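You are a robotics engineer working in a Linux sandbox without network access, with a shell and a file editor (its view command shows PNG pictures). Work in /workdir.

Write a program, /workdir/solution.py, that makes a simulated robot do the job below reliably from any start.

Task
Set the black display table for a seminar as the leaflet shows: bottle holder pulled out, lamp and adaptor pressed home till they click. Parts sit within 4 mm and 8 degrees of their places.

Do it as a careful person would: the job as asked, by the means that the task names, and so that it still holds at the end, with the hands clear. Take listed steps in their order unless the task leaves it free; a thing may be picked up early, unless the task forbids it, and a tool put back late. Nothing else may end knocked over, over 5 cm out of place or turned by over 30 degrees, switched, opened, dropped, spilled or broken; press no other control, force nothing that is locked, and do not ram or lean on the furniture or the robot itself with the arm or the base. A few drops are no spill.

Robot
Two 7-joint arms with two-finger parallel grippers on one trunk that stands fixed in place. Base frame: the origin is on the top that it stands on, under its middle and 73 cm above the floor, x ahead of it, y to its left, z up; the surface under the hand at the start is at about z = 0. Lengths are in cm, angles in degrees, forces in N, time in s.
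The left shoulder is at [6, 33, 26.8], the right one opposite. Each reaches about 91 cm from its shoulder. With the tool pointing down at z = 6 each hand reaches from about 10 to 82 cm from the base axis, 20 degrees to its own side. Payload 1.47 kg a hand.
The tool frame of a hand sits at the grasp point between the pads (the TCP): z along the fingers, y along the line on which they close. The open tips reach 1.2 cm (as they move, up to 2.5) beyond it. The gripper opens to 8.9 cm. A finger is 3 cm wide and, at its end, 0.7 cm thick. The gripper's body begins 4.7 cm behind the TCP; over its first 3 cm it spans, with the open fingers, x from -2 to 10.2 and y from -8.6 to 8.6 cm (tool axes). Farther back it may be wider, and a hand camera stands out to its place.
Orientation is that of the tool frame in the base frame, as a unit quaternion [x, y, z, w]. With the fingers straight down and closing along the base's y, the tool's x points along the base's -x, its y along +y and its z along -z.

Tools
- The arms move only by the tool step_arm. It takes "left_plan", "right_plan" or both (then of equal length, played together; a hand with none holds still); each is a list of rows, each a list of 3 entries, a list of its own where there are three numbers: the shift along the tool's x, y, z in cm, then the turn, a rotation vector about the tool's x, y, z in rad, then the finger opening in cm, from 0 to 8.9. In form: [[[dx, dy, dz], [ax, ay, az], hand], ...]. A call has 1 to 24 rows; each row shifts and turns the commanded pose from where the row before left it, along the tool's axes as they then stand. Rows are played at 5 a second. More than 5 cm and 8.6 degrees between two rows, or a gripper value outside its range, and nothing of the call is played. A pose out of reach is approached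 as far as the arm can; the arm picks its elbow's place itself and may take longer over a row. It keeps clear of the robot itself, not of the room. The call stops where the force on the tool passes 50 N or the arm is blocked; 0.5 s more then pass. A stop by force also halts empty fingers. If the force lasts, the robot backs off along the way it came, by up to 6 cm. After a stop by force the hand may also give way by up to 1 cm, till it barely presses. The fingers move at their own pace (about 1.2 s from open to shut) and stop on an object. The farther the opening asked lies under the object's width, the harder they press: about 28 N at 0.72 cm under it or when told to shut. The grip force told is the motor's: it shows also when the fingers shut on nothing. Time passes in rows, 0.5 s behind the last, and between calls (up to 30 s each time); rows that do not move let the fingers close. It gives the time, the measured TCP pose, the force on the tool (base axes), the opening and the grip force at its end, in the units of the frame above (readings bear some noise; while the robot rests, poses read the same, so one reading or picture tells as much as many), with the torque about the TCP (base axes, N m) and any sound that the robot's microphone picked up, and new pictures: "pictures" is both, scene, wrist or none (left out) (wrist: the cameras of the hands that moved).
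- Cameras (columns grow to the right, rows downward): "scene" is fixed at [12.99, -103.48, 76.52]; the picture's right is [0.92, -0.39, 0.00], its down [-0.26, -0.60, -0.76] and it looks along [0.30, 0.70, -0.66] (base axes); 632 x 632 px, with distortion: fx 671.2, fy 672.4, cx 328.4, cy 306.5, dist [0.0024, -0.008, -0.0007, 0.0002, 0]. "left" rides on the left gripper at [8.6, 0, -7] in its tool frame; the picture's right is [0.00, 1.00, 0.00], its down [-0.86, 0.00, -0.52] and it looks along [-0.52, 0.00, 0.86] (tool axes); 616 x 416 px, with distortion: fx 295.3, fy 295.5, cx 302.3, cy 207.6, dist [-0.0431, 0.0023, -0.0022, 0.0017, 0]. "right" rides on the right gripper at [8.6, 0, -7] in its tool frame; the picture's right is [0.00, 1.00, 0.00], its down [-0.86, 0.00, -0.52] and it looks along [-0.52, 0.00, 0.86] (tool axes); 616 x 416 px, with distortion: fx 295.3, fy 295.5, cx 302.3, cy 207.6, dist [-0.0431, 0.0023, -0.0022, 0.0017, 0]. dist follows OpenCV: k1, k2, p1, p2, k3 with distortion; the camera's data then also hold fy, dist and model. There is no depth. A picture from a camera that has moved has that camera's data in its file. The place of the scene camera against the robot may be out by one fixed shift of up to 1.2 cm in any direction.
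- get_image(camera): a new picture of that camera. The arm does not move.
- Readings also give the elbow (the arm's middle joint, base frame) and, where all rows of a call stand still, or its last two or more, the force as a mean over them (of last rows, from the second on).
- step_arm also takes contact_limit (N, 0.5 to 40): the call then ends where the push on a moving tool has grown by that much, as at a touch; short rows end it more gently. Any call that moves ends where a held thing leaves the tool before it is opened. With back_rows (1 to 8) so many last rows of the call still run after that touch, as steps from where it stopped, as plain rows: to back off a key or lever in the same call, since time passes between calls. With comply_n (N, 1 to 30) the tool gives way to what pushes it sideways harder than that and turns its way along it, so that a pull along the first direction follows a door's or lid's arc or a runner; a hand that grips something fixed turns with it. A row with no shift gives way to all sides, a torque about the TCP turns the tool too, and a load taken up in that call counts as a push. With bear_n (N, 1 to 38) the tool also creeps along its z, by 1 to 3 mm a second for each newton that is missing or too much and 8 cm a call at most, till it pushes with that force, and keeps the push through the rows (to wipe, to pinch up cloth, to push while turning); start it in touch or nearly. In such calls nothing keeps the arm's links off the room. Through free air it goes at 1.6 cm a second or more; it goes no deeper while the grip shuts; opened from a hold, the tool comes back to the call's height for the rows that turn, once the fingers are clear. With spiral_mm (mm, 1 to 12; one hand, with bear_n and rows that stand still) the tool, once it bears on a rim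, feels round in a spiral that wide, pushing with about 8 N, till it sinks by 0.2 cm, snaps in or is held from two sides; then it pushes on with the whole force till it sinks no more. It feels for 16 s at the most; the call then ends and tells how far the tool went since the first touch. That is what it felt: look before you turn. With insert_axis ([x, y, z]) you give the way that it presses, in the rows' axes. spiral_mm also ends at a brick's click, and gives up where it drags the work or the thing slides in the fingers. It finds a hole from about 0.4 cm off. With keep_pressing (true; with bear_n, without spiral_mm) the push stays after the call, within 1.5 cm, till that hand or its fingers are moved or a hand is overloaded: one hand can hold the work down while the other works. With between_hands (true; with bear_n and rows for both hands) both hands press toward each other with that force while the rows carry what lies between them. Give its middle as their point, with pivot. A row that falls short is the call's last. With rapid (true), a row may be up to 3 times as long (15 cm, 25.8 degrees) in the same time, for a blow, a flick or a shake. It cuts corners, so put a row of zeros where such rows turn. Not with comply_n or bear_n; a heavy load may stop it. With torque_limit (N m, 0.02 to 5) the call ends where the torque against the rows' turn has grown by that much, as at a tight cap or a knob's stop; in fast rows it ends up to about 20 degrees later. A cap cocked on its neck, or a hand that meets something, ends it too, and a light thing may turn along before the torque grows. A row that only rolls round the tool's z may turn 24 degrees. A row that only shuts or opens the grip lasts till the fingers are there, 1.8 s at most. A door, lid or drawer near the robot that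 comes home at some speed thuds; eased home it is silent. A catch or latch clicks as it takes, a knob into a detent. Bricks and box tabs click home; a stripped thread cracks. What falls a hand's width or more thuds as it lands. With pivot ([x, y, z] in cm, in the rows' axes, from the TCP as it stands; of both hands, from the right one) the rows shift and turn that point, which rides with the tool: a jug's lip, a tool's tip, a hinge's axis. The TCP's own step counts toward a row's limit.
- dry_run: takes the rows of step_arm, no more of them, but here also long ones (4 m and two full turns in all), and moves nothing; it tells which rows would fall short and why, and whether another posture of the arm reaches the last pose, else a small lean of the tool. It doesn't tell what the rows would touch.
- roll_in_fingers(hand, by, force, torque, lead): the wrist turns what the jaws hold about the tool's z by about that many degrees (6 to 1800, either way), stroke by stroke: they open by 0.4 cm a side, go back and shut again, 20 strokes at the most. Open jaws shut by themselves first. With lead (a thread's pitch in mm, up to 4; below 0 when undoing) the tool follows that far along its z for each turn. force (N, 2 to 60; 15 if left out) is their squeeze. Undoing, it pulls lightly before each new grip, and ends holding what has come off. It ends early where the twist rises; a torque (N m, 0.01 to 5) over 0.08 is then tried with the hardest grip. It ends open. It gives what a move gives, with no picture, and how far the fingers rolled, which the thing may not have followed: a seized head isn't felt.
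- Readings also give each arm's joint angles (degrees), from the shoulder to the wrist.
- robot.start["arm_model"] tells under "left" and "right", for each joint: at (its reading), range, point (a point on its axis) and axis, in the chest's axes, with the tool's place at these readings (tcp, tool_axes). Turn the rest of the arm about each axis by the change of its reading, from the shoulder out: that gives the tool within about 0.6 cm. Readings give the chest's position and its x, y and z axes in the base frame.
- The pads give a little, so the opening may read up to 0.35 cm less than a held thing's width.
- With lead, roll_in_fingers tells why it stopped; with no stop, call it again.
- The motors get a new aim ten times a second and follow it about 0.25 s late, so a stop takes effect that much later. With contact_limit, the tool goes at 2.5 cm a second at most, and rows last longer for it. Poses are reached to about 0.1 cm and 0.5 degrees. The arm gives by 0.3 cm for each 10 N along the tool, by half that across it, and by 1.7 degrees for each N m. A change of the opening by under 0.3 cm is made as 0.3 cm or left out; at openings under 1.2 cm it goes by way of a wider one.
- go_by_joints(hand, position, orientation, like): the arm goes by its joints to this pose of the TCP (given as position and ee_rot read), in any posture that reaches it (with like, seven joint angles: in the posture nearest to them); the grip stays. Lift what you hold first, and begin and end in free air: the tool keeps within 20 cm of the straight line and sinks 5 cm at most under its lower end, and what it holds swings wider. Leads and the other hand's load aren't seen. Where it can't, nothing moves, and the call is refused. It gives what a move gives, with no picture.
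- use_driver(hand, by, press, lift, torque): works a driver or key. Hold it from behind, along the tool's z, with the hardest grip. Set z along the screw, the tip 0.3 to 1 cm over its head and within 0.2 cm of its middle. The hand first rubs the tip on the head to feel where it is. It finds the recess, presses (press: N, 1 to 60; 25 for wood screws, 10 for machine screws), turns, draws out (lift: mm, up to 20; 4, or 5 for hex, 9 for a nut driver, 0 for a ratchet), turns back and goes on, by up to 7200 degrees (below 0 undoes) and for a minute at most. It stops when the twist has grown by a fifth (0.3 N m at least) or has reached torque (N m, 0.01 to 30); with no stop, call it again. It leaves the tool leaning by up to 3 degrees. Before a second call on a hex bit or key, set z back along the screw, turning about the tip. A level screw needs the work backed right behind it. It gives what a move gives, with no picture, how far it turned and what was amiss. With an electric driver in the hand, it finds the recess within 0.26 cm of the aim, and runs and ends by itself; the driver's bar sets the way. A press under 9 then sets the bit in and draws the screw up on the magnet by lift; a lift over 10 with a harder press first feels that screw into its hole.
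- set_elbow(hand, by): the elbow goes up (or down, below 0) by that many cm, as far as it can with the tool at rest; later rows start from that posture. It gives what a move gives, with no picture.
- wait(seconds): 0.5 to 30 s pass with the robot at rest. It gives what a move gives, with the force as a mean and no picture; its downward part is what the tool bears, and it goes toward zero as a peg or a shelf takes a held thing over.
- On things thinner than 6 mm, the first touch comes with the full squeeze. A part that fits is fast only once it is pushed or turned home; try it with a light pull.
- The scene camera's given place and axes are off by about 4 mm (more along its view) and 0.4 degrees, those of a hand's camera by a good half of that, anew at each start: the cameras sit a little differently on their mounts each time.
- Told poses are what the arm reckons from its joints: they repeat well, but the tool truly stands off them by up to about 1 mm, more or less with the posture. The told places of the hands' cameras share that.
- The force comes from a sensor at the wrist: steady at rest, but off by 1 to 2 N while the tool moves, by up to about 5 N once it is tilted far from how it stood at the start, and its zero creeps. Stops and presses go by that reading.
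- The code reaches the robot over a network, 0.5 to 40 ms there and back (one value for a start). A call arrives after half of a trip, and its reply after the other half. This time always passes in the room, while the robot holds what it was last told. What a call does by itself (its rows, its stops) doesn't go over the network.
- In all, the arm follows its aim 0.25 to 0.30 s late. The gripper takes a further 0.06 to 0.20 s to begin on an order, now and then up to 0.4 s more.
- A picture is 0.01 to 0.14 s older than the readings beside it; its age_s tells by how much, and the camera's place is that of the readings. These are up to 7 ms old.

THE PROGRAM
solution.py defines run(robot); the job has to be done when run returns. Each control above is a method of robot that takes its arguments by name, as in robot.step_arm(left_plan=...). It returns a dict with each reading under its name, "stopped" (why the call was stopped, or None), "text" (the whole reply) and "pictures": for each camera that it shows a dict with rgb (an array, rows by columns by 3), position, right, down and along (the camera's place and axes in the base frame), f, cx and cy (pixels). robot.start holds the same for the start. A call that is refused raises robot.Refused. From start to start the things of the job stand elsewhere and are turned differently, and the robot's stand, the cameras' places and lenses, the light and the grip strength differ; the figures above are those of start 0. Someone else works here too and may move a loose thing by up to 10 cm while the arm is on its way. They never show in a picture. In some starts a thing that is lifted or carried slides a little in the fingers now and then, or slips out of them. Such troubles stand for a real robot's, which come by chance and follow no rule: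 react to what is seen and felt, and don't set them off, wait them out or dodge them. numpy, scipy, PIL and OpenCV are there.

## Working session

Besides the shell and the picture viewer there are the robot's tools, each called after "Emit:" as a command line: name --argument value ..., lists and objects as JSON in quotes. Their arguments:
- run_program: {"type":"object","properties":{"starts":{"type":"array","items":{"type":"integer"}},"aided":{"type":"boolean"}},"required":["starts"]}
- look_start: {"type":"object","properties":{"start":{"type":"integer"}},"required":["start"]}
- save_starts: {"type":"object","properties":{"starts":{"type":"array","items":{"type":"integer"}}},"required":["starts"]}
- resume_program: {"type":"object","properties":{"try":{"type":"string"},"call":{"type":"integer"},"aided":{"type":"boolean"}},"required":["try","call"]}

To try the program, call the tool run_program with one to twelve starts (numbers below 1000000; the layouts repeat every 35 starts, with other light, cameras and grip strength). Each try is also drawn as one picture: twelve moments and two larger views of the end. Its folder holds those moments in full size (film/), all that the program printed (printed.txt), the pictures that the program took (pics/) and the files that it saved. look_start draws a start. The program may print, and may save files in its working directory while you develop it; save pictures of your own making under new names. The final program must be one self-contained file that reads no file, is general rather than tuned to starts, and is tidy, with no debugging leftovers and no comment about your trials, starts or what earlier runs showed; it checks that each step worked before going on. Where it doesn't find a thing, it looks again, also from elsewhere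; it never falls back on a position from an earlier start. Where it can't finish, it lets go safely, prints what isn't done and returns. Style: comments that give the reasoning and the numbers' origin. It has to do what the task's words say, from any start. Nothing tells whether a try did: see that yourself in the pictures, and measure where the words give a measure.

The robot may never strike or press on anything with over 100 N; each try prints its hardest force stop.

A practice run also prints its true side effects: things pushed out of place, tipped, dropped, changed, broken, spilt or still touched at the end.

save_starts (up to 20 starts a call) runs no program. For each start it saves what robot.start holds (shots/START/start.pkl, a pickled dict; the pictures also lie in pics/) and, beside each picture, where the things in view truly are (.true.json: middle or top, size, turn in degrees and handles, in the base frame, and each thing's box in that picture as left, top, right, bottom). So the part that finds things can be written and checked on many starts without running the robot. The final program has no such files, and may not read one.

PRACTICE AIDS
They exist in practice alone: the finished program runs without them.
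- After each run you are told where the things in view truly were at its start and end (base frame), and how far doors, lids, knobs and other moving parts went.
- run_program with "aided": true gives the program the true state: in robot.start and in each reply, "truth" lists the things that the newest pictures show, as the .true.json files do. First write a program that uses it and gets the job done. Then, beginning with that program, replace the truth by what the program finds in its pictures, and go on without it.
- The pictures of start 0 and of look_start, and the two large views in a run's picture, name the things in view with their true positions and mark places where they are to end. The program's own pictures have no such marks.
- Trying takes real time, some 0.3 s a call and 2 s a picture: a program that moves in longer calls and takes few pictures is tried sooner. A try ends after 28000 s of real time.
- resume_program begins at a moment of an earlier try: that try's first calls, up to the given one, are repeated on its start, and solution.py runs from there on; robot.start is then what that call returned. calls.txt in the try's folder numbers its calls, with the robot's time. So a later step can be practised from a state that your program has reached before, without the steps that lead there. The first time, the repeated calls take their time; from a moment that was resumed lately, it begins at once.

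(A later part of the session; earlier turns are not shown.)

```bash
cd /workdir && cat src/40_parts.py src/50_arm.py
```

```text
# ---------------------------------------------------------------------------
# The things of the job. Sizes were measured with the hand cameras and by touch.
# ---------------------------------------------------------------------------

# The table's frame: origin on the worktop under the middle of its front edge,
# x away from the robot, y to the left.
TOP = 6.7                      # height of the table's top
POCKET = (9.92, 6.85)          # for the pen block; its rim stands 0.2 proud
SOCKET = (10.42, -10.11)       # for the adaptor; its plate stands 0.3 proud
LAMP_FOOT = (9.92, -22.29)     # for the post; its rim stands 0.2 proud
SLOT_X, LONG_SLOT_Y, SHORT_SLOT_Y = 2.74, -1.49, -18.43
SLOT_WIDTH, SLOT_DEPTH = 1.46, 1.3
HOLDER_Y, HOLDER_TRAVEL = 18.35, 8.6
HOLDER_HOLE = 4.4              # the middle of its hole, behind its front
BLOCK_HOLES = (-1.6, 1.6)
HUB = 5.6                      # the lamp head's socket lies this far along its x
STAND, REST = 1.2, 0.85        # heights of what stands in a wooden stand, or in the adaptor's rest
WEDGE = 33                     # degrees by which a device leans in its slot
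ALL_ROUND = range(0, 360, 30)
ROLLS = (0, 12, -12)
SPARE = 1.2       # the fingers open this much wider than what they take or leave
VIEW_RISE = 9.0   # from this far above a grip, the camera has the part in its middle

WORKTOP = Box((-60, -200, -20), (200, 200, 0))
# Other jobs stand to both sides, with leaflets of their own at the back, before the wall.
SURROUNDINGS = [Box((-15, 46, 0), (45, 110, 7)), Box((13, 53, 0), (45, 110, 35)),
                Box((-15, -110, 0), (45, -47, 7)), Box((10, -110, 0), (45, -49, 35)),
                Box((42, -200, 0), (60, 200, 200))]


def centred(size, corner=0.0):
    return Box(-np.array(size) / 2, np.array(size) / 2, corner)


# A way to take a part: the width held, and the tool's pose in the part's frame.
# A rough grip serves to move the part, but not to fit it.
Grip = collections.namedtuple("Grip", "cost width tool rough")


def grips_from_above(point, yaws, width, bite, cost=0.0, rough=False, shifts=(0,), rolls=(0,)):
    """Grips whose tips reach bite under the point. To keep off things beside the part,
    the tool may shift or pitch between the pads, or roll a little against them;
    it then stays higher, so that the tips' corners go no deeper."""
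    grips = []
    for yaw, shift, roll, pitch in itertools.product(yaws, shifts, rolls, (0, 15, -15, 30, -30, 45, -45)):
        higher = 1.5 * abs(np.sin(np.radians(pitch))) + (width + SPARE) / 2 * abs(np.sin(np.radians(roll)))
        tool = (at(*point) @ at(0, 0, higher - bite) @ turn("z", yaw) @ at(shift, 0, 0) @ DOWN
                @ turn("x", roll) @ turn("y", pitch) @ at(0, 0, -tip_reach(width)))
        grips.append(Grip(cost + abs(pitch) / 10 + abs(roll) / 4 + 1.5 * abs(shift), width, tool, rough or roll != 0))
    return grips


class Part:
    """A thing, with its pose once it has been found. The frame of a loose part lies
    in its middle, z up as it stands; floors are the heights on which it can stand so.
    Where its outline is the same both ways round, tell gives evidence for the one."""

    def __init__(self, name, shape, boxes, grips=(), alike=(0,), floors=(0, TOP), tell=None):
        self.name, self.shape, self.boxes, self.floors, self.tell = name, shape, boxes, floors, tell
        self.grips = sorted(grips, key=lambda grip: grip.cost)
        self.alike = [turn("z", yaw) for yaw in alike]   # turns that leave it the same
        self.pose = None
        self.shots = []   # the pictures that it was found in, till its ends are told apart

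    def spheres(self):
        return np.vstack([box.spheres() for box in self.boxes])

    def offset(self, pose):
        """Distance and angle between the part and pose, turns that leave it the same aside."""
        if len(self.alike) == len(ALL_ROUND):
            return gap(self.pose, pose)[0], np.degrees(np.arccos(min(1.0, self.pose[:3, 2] @ pose[:3, 2])))
        return min((gap(self.pose @ alike, pose) for alike in self.alike), key=lambda both: both[1])

    def placed(self):
        return [] if self.pose is None else [box.placed(self.pose) for box in self.boxes]


def gap_at_hub(pose, shot, boxes):
    """The lamp head's side shows a gap between its socket and its diffuser, 3.5 cm from
    the middle. Gives how much more that place stands out than its like at the other end."""
    eye = carry(inverse(pose), shot.eye)
    points = carry(pose, [[[(end * (x + dx), 1.25 * np.sign(eye[1]), z) for dx in (-0.3, 0, 0.3) for z in (-0.7, -0.4)]
                           for x in (1.8, 3.5, 5.2)] for end in (1, -1)])
    if abs(eye[1]) < 0.25 * eye[2] or not shot.sees(points.reshape(-1, 3), boxes).all():
        return 0.0
    colours = pick(shot.smooth, shot.project(points)).mean(axis=2)
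    contrast = length(np.diff(colours, axis=1)).sum(axis=1) / (length(colours).mean(axis=1) + 25)
    return contrast[0] - contrast[1]


def warm_back(pose, shot, boxes):
    """A device's back is gold or red, its screen is not. Above 0 if the back faces +y."""
    side = unit(shot.eye - place_of(pose)) @ pose[:3, 1]
    points = carry(pose, [(x, 0.4 * np.sign(side), z) for x in (-2, -1, 0, 1, 2) for z in (1, 3, 5)])
    points = points[shot.sees(points, boxes)]
    if abs(side) < 0.15 or len(points) < 4:
        return 0.0
    return np.sign(side) * (np.median(pick(shot.painted("warm"), shot.project(points))) - 0.5)


def make_parts():
    def marker(name):
        return Part(name, Shape([Piece.rod([(0.7, 2.1), (0.62, 5.8), (0.52, 5.9)], "purple"),
                                 Piece.rod([(0.7, -5.9), (0.7, 2.1)], "white")],
                                faces=[Mark(ring(0.65, 5.6), "purple")]),
                    [centred((1.4, 1.4, 11.8), 0.7)],
                    grips_from_above((0, 0, 5.9), ALL_ROUND, 1.4, 3.2), ALL_ROUND, floors=[STAND])

    parts = [
        Part("table",
             Shape(marks=[Mark(oblong(*POCKET, TOP + 0.2, 4.15, 6.95), "light"),
                          Mark(oblong(*SOCKET, TOP + 0.15, 8.39, 8.39), "white"),
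                          Mark(oblong(*LAMP_FOOT, TOP + 0.2, 2.11, 2.11), "light"),
                          Mark(oblong(SLOT_X, LONG_SLOT_Y, TOP, SLOT_WIDTH, 23.41), "dark"),
                          Mark(oblong(SLOT_X, SHORT_SLOT_Y, TOP, SLOT_WIDTH, 8.43), "dark")],
                   faces=[Mark(oblong(7.5, 0, TOP, 15, 54.6), "black"), Mark(oblong(*SOCKET, TOP, 8.4, 8.4), "white")],
                   spacing=0.4),
             [Box((0, -27.3, 4.9), (40.2, 27.3, TOP), corner=3)]),
        # The leaflet's frame lies under the middle of its lower edge; it leans back by 27 degrees.
        Part("leaflet",
             Shape(marks=[Mark([(5.4, 21, TOP + 10.7), (0, 21, TOP + 0.1), (0, -21, TOP + 0.1), (5.4, -21, TOP + 10.7)],
                               "white", normal=(-0.89, 0, 0.45), closed=False)], spacing=0.8),
             [Box((0, -21, 0), (1, 21, 29.7), pose=at(0, 0, TOP) @ turn("y", 27)),
              Box((7, -21, TOP), (19.3, 21, TOP + 14))]),
        # The holder's frame is the table's, moved to the holder's middle line and out with it.
        Part("bottle holder",
             Shape([Piece.box((-1.7, -1.02, 5.3), (-0.15, 1.02, 7.25), "green", 0.2)],
                   [Mark(ring(3.05, 6.2, HOLDER_HOLE, count=48))]),
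             [Box((0, -4.1, 0.8), (11.6, 4.1, 6.2)), Box((-1.75, -1, 5.3), (0, 1, 7.25))],
             grips_from_above((-2.05, 0, 7.1), (0, 180), 2.0, 1.9)),
        Part("marker board", None, [centred((12, 14, 3.6))]),
        Part("device block", None, [centred((17, 9, 3))]),
        Part("adaptor rest", Shape([Piece.box((-3.2, -2.2, -1.25), (3.2, 2.2, 1.25))],
                                   faces=[Mark(oblong(0, 0, 1.25, 6.4, 4.4), "timber")]),
             [centred((6.4, 4.4, 2.5))], alike=(0, 180), floors=[0]),
        Part("pen block",
             Shape([Piece.box((-3, -1.6, -2.2), (3, 1.6, 2.2), "green", 0.1)],
                   [Mark(ring(0.78, 2.2, hole), "dark") for hole in BLOCK_HOLES],
                   [Mark(oblong(0, 0, 2.2, 6, 3.2), "green")]),
             [centred((6, 3.2, 4.4))],
             grips_from_above((0, 0, 2.2), (0, 180), 3.2, 1.8, shifts=(0, 1.5, -1.5), rolls=ROLLS)
             + grips_from_above((0, 0, 2.2), (90, 270), 6.0, 1.8, cost=0.7, shifts=(0, 1, -1)), (0, 180)),
        marker("first marker"), marker("second marker"),
        Part("adaptor",
             Shape([Piece.box((-2.2, -1.5, -1.3), (2.2, 1.5, 2.95), "blue", 0.45)],
                   faces=[Mark(oblong(0, 0, 2.7, 4.4, 3), "blue")]),
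             [centred((4.4, 3, 5.9))],
             grips_from_above((0, 0, 2.95), (0, 180), 3.0, 2.8, shifts=(0, 1, -1))
             + grips_from_above((0, 0, 2.95), (0, 180), 3.0, 1.8, cost=1.5, shifts=(0, 1, -1), rolls=ROLLS)
             + grips_from_above((0, 0, 2.95), (90, 270), 4.4, 2.4, cost=0.7, shifts=(0, 0.7, -0.7)),
             (0, 180), floors=(0, REST, TOP)),
        Part("lamp post",
             Shape([Piece.box((-0.6, -0.6, -8.5), (0.6, 0.6, 8.5), None, 0.05)],
                   [Mark(oblong(0, 0, 8.5, 1.2, 1.2))], [Mark(oblong(0, 0, 8.5, 1.2, 1.2), "white")]),
             [centred((1.2, 1.2, 17))],
             grips_from_above((0, 0, 8.5), (0, 90, 180, 270), 1.2, 3.5), (0, 90, 180, 270), floors=[STAND]),
        Part("lamp head",
             Shape([Piece.box((-6.9, -1.3, 0.1), (6.9, 1.3, 1), "white", 0.15),
                    Piece.box((4.3, -1.3, -1), (6.9, 1.3, 0.1), "white"), Piece.box((-6.5, -1.1, -1), (2.7, 1.1, 0.1))],
                   faces=[Mark(oblong(0, 0, 1, 13.8, 2.6), "white")]),
             [centred((13.8, 2.6, 2))],
             grips_from_above((5.3, 0, 1), (0, 180), 2.6, 1.6, rolls=ROLLS)
             + [grip for x in (3, 0.5, -2.5, -5) for grip in
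                grips_from_above((x, 0, 1), (0, 180), 2.6, 1.6, cost=abs(x) / 3, rough=True, rolls=ROLLS)],
             tell=gap_at_hub),
        Part("bottle",
             Shape([Piece.rod([(1.55, 6.5), (1.55, 8.3)], "teal")],
                   faces=[Mark(ring(1.55, 8.1), "teal")]),
             [Box((-2.9, -2.9, -8.3), (2.9, 2.9, 3.7), 2.9), Box((-2.3, -2.3, 1.7), (2.3, 2.3, 6.3), 2.3),
              Box((-1.55, -1.55, 5.2), (1.55, 1.55, 8.3), 1.55)],
             grips_from_above((0, 0, 8.3), ALL_ROUND, 3.1, 1.8), ALL_ROUND),
        # The devices' screens face along their -y.
        Part("tablet",
             Shape([Piece.box((-10.65, -0.4, -6.9), (10.65, 0.4, 6.9), None, (0.9, 0.3, 0.9))],
                   faces=[Mark(oblong(0, 0, 6.8, 21, 0.8), "white")], spacing=0.5),
             [centred((21.3, 1, 13.8))], grips_from_above((0, 0, 6.9), (0, 180), 0.8, 3.2),
             floors=[STAND], tell=warm_back),
        Part("phone",
             Shape([Piece.box((-3.4, -0.4, -7), (3.4, 0.4, 7), None, (0.9, 0.3, 0.9))],
                   faces=[Mark(oblong(0, 0, 5.5, 6.8, 0.8), "red")]),
             [centred((6.8, 0.8, 14))], grips_from_above((0, 0, 7), (0, 180), 0.8, 3.2),
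             floors=[STAND], tell=warm_back)]
    return {part.name: part for part in parts}


class Seat:
    """Where a part goes: its pose when home, in the frame of the thing that takes it.
    It enters by depth. A device in a slot then comes to lean back."""

    def __init__(self, part, base, home, depth, clicks=False, leans=False):
        self.part, self.base, self.home = part, base, home
        self.depth, self.clicks, self.leans = depth, clicks, leans

    def leaned(self, degrees):
        """Turned about the slot's middle, with the lower corner kept on the slot's floor."""
        pivot = at(0, 0, self.part.boxes[0].low[2] + self.depth / 2)
        return (self.base.pose @ self.home @ at(0, 0, 0.5 * np.sin(np.radians(degrees)))
                @ pivot @ turn("x", -degrees) @ inverse(pivot))

    @property
    def pose(self):
        """Where the hand brings the part. At 6 degrees a device is sure to tip the
        right way, and the hand keeps off the lamp."""
        return self.leaned(6 if self.leans else 0)

    @property
    def rest(self):
        """Where the part ends. A device wedges in its slot."""
        return self.leaned(WEDGE if self.leans else 0)

    def parting(self, tool, width):
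        """The tool poses and openings by which the hand leaves the part. A device is
        let down on the nearer finger, which backs off to 0.5 cm behind its top edge."""
        if not self.leans:
            return [(tool, width + SPARE), (raised(tool, VIEW_RISE), width + SPARE)]
        upright = self.leaned(0) @ inverse(self.pose) @ tool
        back = self.base.pose[:3, 0] * (7.0 / 2 - 8.0)
        end = at(*back) @ raised(upright, -0.9)
        return [(tool, width + 0.6), (end, 7.0), (raised(end, VIEW_RISE), 7.0)]


def make_seats(parts):
    """The seats, in the leaflet's order."""
    table, block, post = parts["table"], parts["pen block"], parts["lamp post"]
    seats = [Seat(block, table, flat(*POCKET, 90, 6.9), 2.2)]
    seats += [Seat(parts[name], block, at(hole, 0, 4.45), 3.65)
              for name, hole in zip(("first marker", "second marker"), BLOCK_HOLES)]
    seats += [Seat(parts["adaptor"], table, flat(*SOCKET, 90, 8.3), 1.65, clicks=True),
              Seat(post, table, flat(*LAMP_FOOT, 0, 12.7), 2.7, clicks=True),
              Seat(parts["lamp head"], post, flat(0, 0, -90, 8.3) @ at(-HUB, 0, 0), 1.2, clicks=True),
              Seat(parts["bottle"], parts["bottle holder"], at(HOLDER_HOLE, 0, 9.5), 5.0),
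              Seat(parts["tablet"], table, flat(SLOT_X, LONG_SLOT_Y, 90, TOP - SLOT_DEPTH + 6.9),
                   SLOT_DEPTH, leans=True),
              Seat(parts["phone"], table, flat(SLOT_X, SHORT_SLOT_Y, 90, TOP - SLOT_DEPTH + 7),
                   SLOT_DEPTH, leans=True)]
    return {seat.part.name: seat for seat in seats}
# ---------------------------------------------------------------------------
# The arms' kinematics and outline
# ---------------------------------------------------------------------------

WIDE = 8.9
JOINT_ROOM = 5    # degrees; the robot refuses joint moves that end 2 degrees from a limit


def tip_reach(opening):
    """How far the tips stand beyond the TCP: the fingers swing on 5.5 cm links,
    from 1.2 cm when open to 2.5 cm when shut."""
    return np.sqrt(5.5 ** 2 - (opening / 2 - 0.9) ** 2) - 3.0


@functools.lru_cache(maxsize=64)
def hand_spheres(opening):
    """The hand as spheres (x, y, z, radius) in the tool frame, sized from pictures
    of one hand taken by the other. The first FINGER_SPHERES are the pads."""
    half, tip = opening / 2, tip_reach(opening)
    spheres = []
    for side in (-1, 1):
        spheres += [(x, side * (half + 0.35), tip - back, 0.35)
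                    for x in (-1.15, -0.4, 0.4, 1.15) for back in (0.35, 1.0)]
        spheres += [(x, side * (half + 0.65), tip - back, 0.65)
                    for x in (-0.95, 0, 0.95) for back in (1.9, 2.9)]
    for side in (-1, 1):
        knuckle = np.array([half + 1.2, tip - 4.3])
        corner = np.array([4.1 + 0.39 * opening, -4.3 - 0.033 * opening ** 2])
        spheres += [(x, side * (half + 1.0), tip - 4.1, 1.0) for x in (-0.6, 0.6)]
        for share in (0.35, 0.7, 1.0):
            y, z = knuckle + share * (corner - knuckle)
            spheres.append((0, side * y, z, 0.75 + 0.4 * share))
        spheres.append((0, side * (corner[0] + 4.5) / 2, (corner[1] - 8.5) / 2, 1.1))
        spheres += [(x, side * y, -5.9, 1.5) for x in (-1.3, 1.3) for y in (1.3, 3.8)]
        spheres += [(0, side * 2.1, -9.0, 3.3), (0, side * 1.3, -12.5, 3.8),
                    (-4.2, side * 0.8, -9.5, 2.3)]
    spheres += [(9.4, 0, -7.8, 2.1), (7.0, 0, -9.8, 1.2), (5.0, 0, -11.2, 1.2), (0, -4.3, -16.5, 1.3)]
    spheres += [(0, 0, z, 4.0) for z in (-16, -19, -22, -25)]
    return np.array(spheres)


FINGER_SPHERES = 28


def moved_spheres(pose, spheres):
    """The spheres carried to a pose, or to each of a stack of poses."""
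    centres = spheres[:, :3] @ np.swapaxes(pose[..., :3, :3], -1, -2) + pose[..., None, :3, 3]
    return np.concatenate([centres, np.broadcast_to(spheres[:, 3:], centres.shape[:-1] + (1,))], axis=-1)


class Chain:
    """One arm's joints, from robot.start['arm_model']. Angles in rad."""

    def __init__(self, start, hand):
        model = start["arm_model"][hand]
        chest = at(*start["chest position"])
        chest[:3, :3] = np.array(start["chest axes"], float).T
        self.zero = np.radians(model["at"])
        self.low, self.high = np.radians(model["range"]).T
        self.points = carry(chest, model["point"])
        self.axes = unit(np.array(model["axis"]) @ chest[:3, :3].T)
        self.tool = at(*carry(chest, model["tcp"]))
        self.tool[:3, :3] = Rotation.from_matrix(
            chest[:3, :3] @ np.array(model["tool_axes"]).T).as_matrix()
        self.cross = np.array([np.cross(np.eye(3), axis) for axis in self.axes])
        self.shoulder = self.points[0]
        # The arms are mirror images: one counts its odd joints the other way.
        self.sense = np.sign(self.axes[0, 2])

    def forward(self, joints):
        """The tool's pose, and a point on each joint's axis with that axis.
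        joints may also be a stack of postures."""
        angle = (joints - self.zero)[..., None, None]
        steps = np.zeros(joints.shape + (4, 4))
        steps[..., :3, :3] = np.eye(3) + np.sin(angle) * self.cross + (1 - np.cos(angle)) * (self.cross @ self.cross)
        steps[..., :3, 3] = self.points - (steps[..., :3, :3] @ self.points[..., None])[..., 0]
        steps[..., 3, 3] = 1
        for i in range(1, 7):
            steps[..., i, :, :] = steps[..., i - 1, :, :] @ steps[..., i, :, :]
        turns = steps[..., :3, :3]
        return (steps[..., 6, :, :] @ self.tool, (turns @ self.points[..., None])[..., 0] + steps[..., :3, 3],
                (turns @ self.axes[..., None])[..., 0])

    def follow(self, pose, joints):
        """The joints near the given ones that put the tool at pose, else None.
        Joint 3, which swings the elbow, stays."""
        joints, free = joints.copy(), [0, 1, 3, 4, 5, 6]
        for _ in range(25):
            tool, points, axes = self.forward(joints)
            # 30 cm, about a link's length, weighs as much as one radian.
            error = np.r_[(place_of(pose) - place_of(tool)) / 30,
                          rotation_vector(pose[:3, :3] @ tool[:3, :3].T)]
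            if length(error) < 1e-3:
                return joints
            slope = np.vstack([np.cross(axes, place_of(tool) - points).T / 30, axes.T])[:, free]
            step = np.linalg.solve(slope.T @ slope + 1e-4 * np.eye(6), slope.T @ error)
            joints[free] += step / max(1.0, np.abs(step[:-1]).max() / 0.6)
        return None

    def room(self, joints):
        """Degrees to the nearest joint limit."""
        return np.degrees(min((joints - self.low).min(), (self.high - joints).min()))

    def strain(self, joints):
        """0 for an easy posture. Near a limit or full stretch the robot begins to
        swing the elbow by itself, which could not be foreseen."""
        room = np.degrees(np.minimum(joints - self.low, self.high - joints))
        stretch = length(self.forward(joints)[1][5] - self.shoulder)
        return 3 * (step_up(room, 22, 4) ** 2).sum() + 2 * step_up(stretch, 66, 72) + abs(joints[2])

    def solve(self, pose, swing=0.0):
        """Elbow-up joints for pose, with joint 3 at swing degrees, else None."""
        wrist = carry(pose, [0, 0, -24.7]) - self.shoulder
        if length(wrist) > 72.5:
            return None
        bearing = np.arctan2(wrist[1], wrist[0])
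        swing = np.radians(swing)
        joints = np.array([self.sense * bearing - 0.7 * swing, -0.3, swing, 2.0, 0, 1.4, 0])
        rolled = rotation_vector(inverse(self.forward(joints)[0]) @ pose)[2]
        joints[6] = self.sense * rolled
        joints = self.follow(pose, joints)
        if joints is None:
            return None
        joints[6] = (joints[6] + np.pi) % (2 * np.pi) - np.pi
        return joints if self.room(joints) > JOINT_ROOM else None

    def link_spheres(self, points, axes):
        """The links as spheres, from the foot out. Each link bulges to one side."""
        shoulder, top, elbow, wrist = (points[..., i, :] for i in (1, 2, 3, 5))
        first, second, third = (self.sense * axes[..., i, :] for i in (1, 3, 5))
        upper, fore = unit(top - shoulder), self.sense * axes[..., 4, :]
        rows = [(shoulder - drop * UP, 5.0) for drop in (25, 20, 15, 10, 5)]
        rows += [(shoulder, 5.2), (shoulder + 7.5 * first, 5.0), (shoulder + 7.5 * first + 7 * upper, 4.8),
                 (shoulder + 3 * first + 14 * upper, 5.0), (shoulder + 21 * upper, 4.8),
                 (elbow, 5.0), (elbow - 7 * second, 4.8), ((elbow + wrist - 24 * fore) / 2 - 7 * second, 4.5),
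                 (wrist - 23 * fore - 2 * second, 4.6), (wrist - 17 * fore, 4.2),
                 (wrist - 12 * fore - 2 * third, 4.2), (wrist - 6 * fore - 6 * third, 3.8),
                 (wrist - 6 * third, 4.0), (wrist, 4.4)]
        centres = np.stack([centre for centre, _ in rows], axis=-2)
        radii = np.broadcast_to([[radius] for _, radius in rows], centres.shape[:-1] + (1,))
        return np.concatenate([centres, radii], axis=-1)


# Which of link_spheres belong to the column and upper arm, and which to the forearm.
NEAR_LINKS, FAR_LINKS = slice(0, 10), slice(14, None)

# The camera mast between the arms, with its foot.
MAST = np.array([(0, 0, 3, 4.7), (0, 0, 8, 4.0), (4, 0, 11.5, 3.2), (0, 0, 11.5, 3.2), (-6.5, 0, 11.5, 3.4)]
                + [(-15 * share, 0, 12 + 54 * share, 2.0) for share in np.linspace(0, 1, 20)] + [(-11, 0, 79, 6)])


def sphere_gaps(ones, others):
    """For each posture, the least gap between two sets of spheres."""
    apart = length(ones[..., :, None, :3] - others[..., None, :, :3])
    return (apart - ones[..., :, None, 3] - others[..., None, :, 3]).min(axis=(-1, -2))
```

```bash
cd /workdir && cat src/55_motion.py src/60_planning.py
```

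```text
# ---------------------------------------------------------------------------
# Moving an arm
# ---------------------------------------------------------------------------

# The hand's camera: its place in the tool frame, and the way that it looks.
LENS, GAZE = np.array([8.56, 0.0, -7.0]), np.array([-0.518, 0.0, 0.856])
SWINGS = (0, 30, -30, 60, -60)   # elbow postures that are tried, as joint 3's angle
ROOM = 1.5        # cm kept from everything in joint moves, which end up to 2 degrees off in posture
SKY = 21.0        # nothing loose is taller than the 18.2 cm post; long moves stay above this
# How far each joint can move the hand, cm for a rad: sets how finely a move is checked.
LEVERS = np.array([65, 65, 45, 50, 25, 30, 13.0])
STIFFNESS = 30.0  # N for each cm that the arm gives along the tool


def viewpoint(like, point, distance):
    """The tool pose, turned as like, whose camera has the point in its middle."""
    pose = like.copy()
    pose[:3, 3] = point - like[:3, :3] @ (LENS + distance * GAZE)
    return pose


def stations(poses, pace, degrees=8):
    """Poses along the straight legs between the given ones, pace cm apart at most."""
    way = [poses[0]]
    for one, two in zip(poses, poses[1:]):
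        distance, angle = gap(one, two)
        count = int(max(distance / pace, angle / degrees)) + 1
        way += [between(one, two, k / count) for k in range(1, count + 1)]
    return np.array(way)


class Arm:
    def __init__(self, rig, hand):
        self.rig, self.hand = rig, hand
        self.chain = Chain(rig.reading, hand)
        self.camera = Camera()
        self.asked = min(WIDE, self.opening)
        self.held = None       # the part in the hand,
        self.hold = None       # its pose in the tool frame,
        self.width = None      # and the opening that it was taken with

    def read(self, name):
        return self.rig.reading[f"{self.hand}_{name}"]

    @property
    def pose(self):
        pose = at(*self.read("position"))
        pose[:3, :3] = Rotation.from_quat(self.read("ee_rot")).as_matrix()
        return pose

    @property
    def joints(self):
        return np.radians(self.read("joint angles"))

    @property
    def opening(self):
        return self.read("opening")

    @property
    def force(self):
        return np.array(self.read("wrist_force"))

    @property
    def other(self):
        return self.rig.arms[HANDS[self.hand == "left"]]

    def outline(self):
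        """The hand and what it holds, as spheres in the tool frame."""
        spheres = hand_spheres(round(self.opening, 1))
        return np.vstack([spheres, moved_spheres(self.hold, self.held.spheres)]) if self.held else spheres

    def spheres(self):
        tool, points, axes = self.chain.forward(self.joints)
        return np.vstack([self.chain.link_spheres(points, axes), moved_spheres(tool, self.outline())])

    def surroundings(self):
        """The robot's parts that may hide things from this hand's camera, as spheres."""
        links = self.chain.link_spheres(*self.chain.forward(self.joints)[1:])
        others = self.other.spheres()
        return np.vstack([links[NEAR_LINKS], others[others[:, 3] > 1], MAST])

    def parked(self):
        """The posture in which this arm is out of the other's way: high, out to its
        side, and turned so far back that its bulging shoulder faces outward too."""
        side = np.sign(self.chain.shoulder[1])
        return self.chain.solve(flat(-11, 71 * side, 0, 42) @ DOWN)

    def clearances(self, postures, obstacles, outline, partner, finest=0.0):
        """For each posture: the least distance to the room or to the robot itself,
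        and the height of the outline's lowest point. partner is the other arm's spheres.
        Only the outline's spheres from the radius finest up count against the room."""
        tools, points, axes = self.chain.forward(np.atleast_2d(postures))
        links, hand = self.chain.link_spheres(points, axes), moved_spheres(tools, outline)
        moving = np.concatenate([links[:, 5:], hand], axis=1)
        clear = obstacles.clearances(moving[:, moving[0, :, 3] >= finest]).reshape(len(moving), -1).min(axis=1)
        own = np.minimum.reduce([sphere_gaps(moving, np.vstack([MAST, partner[partner[:, 3] > 0.7]])),
                                 sphere_gaps(hand, links[:, NEAR_LINKS]),
                                 sphere_gaps(links[:, FAR_LINKS], links[:, :6]) + 1.5])
        return np.minimum(clear, own), (hand[..., 2] - hand[..., 3]).min(axis=1)

    def posture(self, poses, obstacles, outline, load=np.zeros((0, 4))):
        """Joints for the first of the tool poses, with room all round for outline and
        load, from which the arm can slide on through the others while the other arm is
        parked. Gives the joints and the worst strain, or None."""
        loaded = np.vstack([outline, load])
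        if obstacles.clearances(moved_spheres(poses[0], loaded)).min() < ROOM:
            return None
        partner = self.other.chain.link_spheres(*self.other.chain.forward(self.other.parked)[1:])
        for swing in SWINGS:
            way = [self.chain.solve(poses[0], swing)]
            for pose in poses[1:]:
                way.append(None if way[-1] is None else self.chain.follow(pose, way[-1]))
            if any(joints is None or self.chain.room(joints) < JOINT_ROOM for joints in way):
                continue
            # Further on, the hand goes near things on purpose: only its larger spheres count.
            if (self.clearances(way[0], obstacles, loaded, partner)[0][0] >= ROOM
                    and self.clearances(way, obstacles, outline, partner, finest=3)[0].min() >= 1):
                return way[0], max(map(self.chain.strain, way))
        return None

    def route(self, goal, obstacles):
        """Postures that lead to goal by straight joint moves, else None. The way is
        searched through raised and drawn-in copies of both ends; low flight costs extra."""
        outline, partner, chain = self.outline(), self.other.spheres(), self.chain
        nodes = [self.joints, goal]
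        ends, lowest = self.clearances(np.array(nodes), obstacles, outline, partner)
        for joints, low in zip(nodes[:2], lowest):
            tool = chain.forward(joints)[0]
            outward = (place_of(tool) - chain.shoulder) * [1, 1, 0]
            rise = max(SKY + 1 - low, 0)
            for lift, radius in ((rise, None), (rise + 9, None), (rise, 32), (rise + 9, 40), (rise / 2, 28)):
                shift = lift * UP + (0 if radius is None else radius * unit(outward) - outward)
                node = chain.follow(at(*shift) @ tool, joints) if length(shift) > 1 else None
                if node is not None and chain.room(node) > JOINT_ROOM:
                    nodes.append(node)
        for one, two in itertools.combinations(list(nodes[2:]), 2):
            if abs(one[6] - two[6]) > 0.5 and gap(chain.forward(one)[0], chain.forward(two)[0])[0] > 15:
                nodes += [np.r_[one[:6], two[6]], np.r_[two[:6], one[6]]][:max(0, 24 - len(nodes))]

        def price(i, j):
            span = np.abs(nodes[j] - nodes[i]) @ LEVERS
            way = np.linspace(nodes[i], nodes[j], int(span / 3) + 3)
            clear, low = self.clearances(way, obstacles, outline, partner)
            # An end that lies in a tight place may be left or reached, but no closer.
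            need = min([ROOM] + [ends[k] - 0.15 for k in (i, j) if k < 2])
            if clear.min() < need:
                return None
            sideways = length(np.diff(chain.forward(way)[0][:, :2, 3], axis=0))
            return 25 + span + 12 * sideways @ step_up(low[1:], SKY, SKY - 3) + 10 * max(0, 3 - clear[1:-1].min())

        # Lazy shortest path: a leg is checked only once its bare length makes it the best.
        queue, done = [(0.0, 0.0, True, [0])], set()
        while queue:
            _, spent, checked, path = heapq.heappop(queue)
            if path[-1] in done:
                continue
            rest = np.abs(goal - nodes[path[-1]]) @ LEVERS
            if not checked:
                cost = price(*path[-2:])
                if cost is not None:
                    heapq.heappush(queue, (spent + cost + rest, spent + cost, True, path))
                continue
            if path[-1] == 1:
                return [nodes[i] for i in path[1:]]
            done.add(path[-1])
            for j in set(range(len(nodes))) - done:
                guess = 25 + (np.abs(nodes[j] - nodes[path[-1]]) + np.abs(goal - nodes[j])) @ LEVERS
                heapq.heappush(queue, (spent + guess, spent, False, path + [j]))
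        return None

    def travel(self, goal, obstacles):
        """Go to the posture goal through free air."""
        way = self.route(goal, obstacles)
        if way is None:
            raise Trouble(f"no free way for the {self.hand} arm")
        for node in way:
            # Hops of 45 degrees at most keep the robot's own joint move on the checked line.
            start = self.joints
            hops = int(np.abs(node - start)[:6].max() / np.radians(45)) + 1
            for joints in np.linspace(start, node, hops + 1)[1:]:
                tool = self.chain.forward(joints)[0]
                reply = self.rig.call("go_by_joints", hand=self.hand, position=place_of(tool).tolist(),
                                      orientation=Rotation.from_matrix(tool[:3, :3]).as_quat().tolist(),
                                      like=np.degrees(joints).tolist())
                if reply["stopped"] or gap(self.pose, tool)[0] > 1.5:
                    raise Trouble(f"the {self.hand} arm did not arrive: {reply['stopped']}")

    @property
    def is_parked(self):
        return np.abs(self.joints - self.parked).max() < 0.15

    def park(self, obstacles):
        if not self.is_parked:
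            self.travel(self.parked, obstacles)

    def play(self, rows, **options):
        """Play rows, as many calls as they take. Gives why they stopped, or None."""
        for first in range(0, len(rows), 24):
            reply = self.rig.call("step_arm", **{f"{self.hand}_plan": rows[first:first + 24]}, **options)
            if reply["stopped"]:
                return reply["stopped"]
        return None

    def slide(self, *poses, pace=2.0, opening=None, **options):
        """Move the tool along straight lines through the poses, pace cm a row,
        while the fingers go evenly to opening."""
        way = stations([self.pose, *poses], pace, min(3 * pace + 1, 8))
        steps = [inverse(one) @ two for one, two in zip(way, way[1:])]
        openings = np.linspace(self.asked, self.asked if opening is None else opening, len(way))[1:]
        self.asked = float(openings[-1])
        stopped = self.play([[place_of(step).tolist(), rotation_vector(step).tolist(), float(opening)]
                             for step, opening in zip(steps, openings)], **options)
        if not stopped and gap(self.pose, way[-1])[0] > 1.0:
            raise Trouble(f"the {self.hand} hand fell short of its aim")
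        return stopped

    def stand(self, count=1, **options):
        return self.play([[[0, 0, 0], [0, 0, 0], self.asked]] * count, **options)

    def grip(self, opening):
        opening = float(np.clip(opening, 0, WIDE))
        if abs(opening - self.asked) > 0.1:
            self.asked = opening
            self.stand()

    def look(self):
        # The arm trails its aim by 0.3 s and a picture is up to 0.14 s old: let it settle.
        self.rig.call("wait", seconds=0.5)
        picture = self.rig.call("get_image", camera=self.hand)["pictures"][self.hand]
        return Shot(picture, self.camera, self.pose, self.opening, self.surroundings())


class Rig:
    """The robot, with its newest readings and the sounds that it has heard."""

    def __init__(self, robot):
        self.robot, self.reading = robot, dict(robot.start)
        self.clicks = 0
        self.arms = {hand: Arm(self, hand) for hand in HANDS}

    def call(self, control, **arguments):
        try:
            reply = getattr(self.robot, control)(**arguments)
        except self.robot.Refused as refusal:
            raise Trouble(f"{control} was refused: {refusal}") from refusal
        self.reading.update(reply)
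        self.clicks += any(sound in str(reply.get("heard")) for sound in ("snap", "click"))
        return reply
# ---------------------------------------------------------------------------
# Choosing a hand, a grip and a way
# ---------------------------------------------------------------------------

Way = collections.namedtuple("Way", "cost joints")
Plan = collections.namedtuple("Plan", "cost arm grip joints")


class Scene:
    """What stands where, and what the arms can do about it."""

    def __init__(self, rig):
        self.arms = list(rig.arms.values())
        self.parts = make_parts()
        self.seats = make_seats(self.parts)
        self.table = self.parts["table"]

    def obstacles(self, *without):
        """The first two boxes are the surfaces that the fingers work close to."""
        if self.table.pose is None:
            # Before the table is found: anything low, and a leaflet as near as it can stand.
            return Obstacles([Box((-60, -200, -20), (200, 200, SKY - 2)), Box((40, -200, 0), (200, 200, 34))])
        return Obstacles([WORKTOP] + [box for part in self.parts.values() if part not in without
                                      for box in part.placed()]
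                         + [box.placed(self.table.pose) for box in SURROUNDINGS])

    def go(self, arm, joints):
        obstacles = self.obstacles()
        arm.other.park(obstacles)
        arm.travel(joints, obstacles)

    def beside(self, seat, *without):
        """What the hand has to keep off at the seat. A loose base lies under the part."""
        return self.obstacles(seat.part, *without, *[seat.base] * (seat.base.name in self.seats))

    def way_out(self, part):
        """The level shift that takes the part out from under the table's edge."""
        if place_of(part.pose)[2] < TOP - 2:
            slab = Obstacles(self.table.placed())
            spheres = moved_spheres(part.pose, part.spheres)
            spheres[:, 2] = TOP - 0.9
            for distance, way in itertools.product(range(12), ((-1, 0, 0), (0, 1, 0), (0, -1, 0))):
                shift = self.table.pose[:3, :3] @ way * distance
                if slab.clearances(spheres + [*shift, 0]).min() > 0.7:
                    return shift
        return np.zeros(3)

    @staticmethod
    def approach(arm, moves, obstacles, rises, load=np.zeros((0, 4))):
        """The Way to slide the hand through moves, which are (tool pose, opening),
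        coming from one of the rises above the first; None if there is none."""
        poses, openings = zip(*moves)
        outlines = [hand_spheres(round(min(opening, WIDE), 1)) for opening in openings]
        spheres = np.array([moved_spheres(*pair) for pair in
                            [(raised(poses[0], rises[0]), outlines[0]), *zip(poses, outlines)]])
        clear = obstacles.clearances(np.linspace(spheres[:-1], spheres[1:], 7)).min(axis=0)
        # The worktop's height is sure; a thing's place only to a few millimetres.
        if clear[0] < 0.15 or clear[1:].min() < 0.35:
            return None
        crowding = (step_up(clear[1], 0.8, 0.35) ** 2 + (step_up(clear[2:], 2.0, 0.35) ** 2).sum()) * 2
        for rise in rises:
            found = arm.posture([raised(poses[0], rise), *poses], obstacles, outlines[0], load)
            if found:
                return Way(crowding + found[1] + (rise - rises[0]) / 5, found[0])
        return None

    def way_to_take(self, arm, part, grip, obstacles):
        grasp = part.pose @ grip.tool
        out = at(*self.way_out(part)) @ raised(grasp, 0.3)
        return self.approach(arm, [(grasp, grip.width + SPARE), (out, grip.width), (raised(out, VIEW_RISE), grip.width)],
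                             obstacles, VIEW_RISE + np.array([0, 5, 10]))

    def way_to_leave(self, arm, seat, hold, width, obstacles, known=None):
        """The cheapest Way to seat a part that sits in the hand as hold, and which of
        its like turns it then takes; None if there is none."""
        known, ways = {} if known is None else known, []
        for alike in seat.part.alike:
            tool = seat.pose @ alike @ inverse(hold)
            key = (arm.hand, width, (np.round(tool, 2) + 0).tobytes())
            if key not in known:
                known[key] = self.approach(arm, [(tool, width), *seat.parting(tool, width)], obstacles,
                                           seat.depth + np.array([3, 6, 10]), moved_spheres(hold, seat.part.spheres))
            if known[key]:
                ways.append((known[key], alike))
        return min(ways, key=lambda way: way[0].cost, default=None)

    def plan(self, seat, rough=False, ignoring=(), takes=None):
        """The cheapest Plan that brings a part from where it is to the seat, or None.
        takes keeps the ways to take it, for further calls with the part unmoved."""
        part, takes, known, best = seat.part, {} if takes is None else takes, {}, None
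        obstacles, beside = self.obstacles(part, *ignoring), self.beside(seat, *ignoring)
        for (number, grip), arm in itertools.product(enumerate(part.grips), self.arms):
            if best and grip.cost >= best.cost - 0.2:
                break
            if grip.rough and not rough:
                continue
            if (number, arm) not in takes:
                takes[number, arm] = self.way_to_take(arm, part, grip, obstacles)
            take = takes[number, arm]
            if not take or (best and grip.cost + take.cost >= best.cost):
                continue
            leave = self.way_to_leave(arm, seat, inverse(grip.tool), grip.width, beside, known)
            if leave and (not best or grip.cost + take.cost + leave[0].cost < best.cost):
                best = Plan(grip.cost + take.cost + leave[0].cost, arm, grip, take.joints)
        return best

    def plan_pull(self, ignoring=()):
        """The cheapest Plan that draws the bottle holder out by its knob, or None."""
        holder, plans = self.parts["bottle holder"], []
        out = self.table.pose @ at(-HOLDER_TRAVEL, HOLDER_Y)
        loose = [box for seat in self.seats.values() if seat.part not in ignoring for box in seat.part.placed()]
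        if Obstacles(loose).clearances(moved_spheres(out, holder.spheres)).min() < 1:
            return None
        obstacles = self.obstacles(holder, *ignoring)
        for grip, arm in itertools.product(holder.grips, self.arms):
            poses = holder.pose @ grip.tool, out @ grip.tool, raised(out @ grip.tool, VIEW_RISE)
            way = self.approach(arm, [(pose, grip.width + SPARE) for pose in poses], obstacles, [VIEW_RISE])
            if way:
                plans.append(Plan(grip.cost + way.cost, arm, grip, way.joints))
        return min(plans, key=lambda plan: plan.cost, default=None)

    def free_spots(self, part):
        """Places where the part can wait, those farthest from all other work first."""
        spots = [carry(self.table.pose, (x, y, TOP)) for x in (5, 8) for y in (15, 18.5, 22)]
        spots += [np.array([x, y, 0.0]) for x in (9, 14, 19) for y in range(-21, 22, 6)]
        busy = [seat.part.pose for seat in self.seats.values() if seat.part is not part]
        busy += [self.table.pose @ at(x, y) for x, y in (POCKET, SOCKET, LAMP_FOOT, (-3, -8), (-3, 5),
                                                         (-4, HOLDER_Y), (-10, HOLDER_Y))]
        busy = np.array([place_of(pose)[:2] for pose in busy if pose is not None])
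        return sorted(spots, key=lambda spot: -length(busy - spot[:2]).min())

    def detour(self, seat):
        """A waiting place for the seat's part, from which it can be brought on to the
        seat. Gives the cost of both moves and that place as a Seat, or None."""
        part, takes, best, tried = seat.part, {}, None, 0
        here, obstacles = part.pose, self.obstacles(part)
        for spot in self.free_spots(part):
            for yaw in range(0, 360, 45) if len(part.alike) < 4 else [0]:
                pose = flat(spot[0], spot[1], yaw, spot[2] - part.boxes[0].low[2])
                if obstacles.clearances(moved_spheres(raised(pose, 1.5), part.spheres)).min() < 1.4:
                    continue
                stop = Seat(part, self.table, inverse(self.table.pose) @ pose, 0.0)
                first = self.plan(stop, rough=True, takes=takes)
                if not first or (best and first.cost >= best[0]):
                    continue
                part.pose = pose
                second = self.plan(seat)
                part.pose, tried = here, tried + 1
                if second and (not best or first.cost + second.cost < best[0]):
                    best = first.cost + second.cost, stop
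            if tried >= (3 if best else 12):
                break
        return best
```

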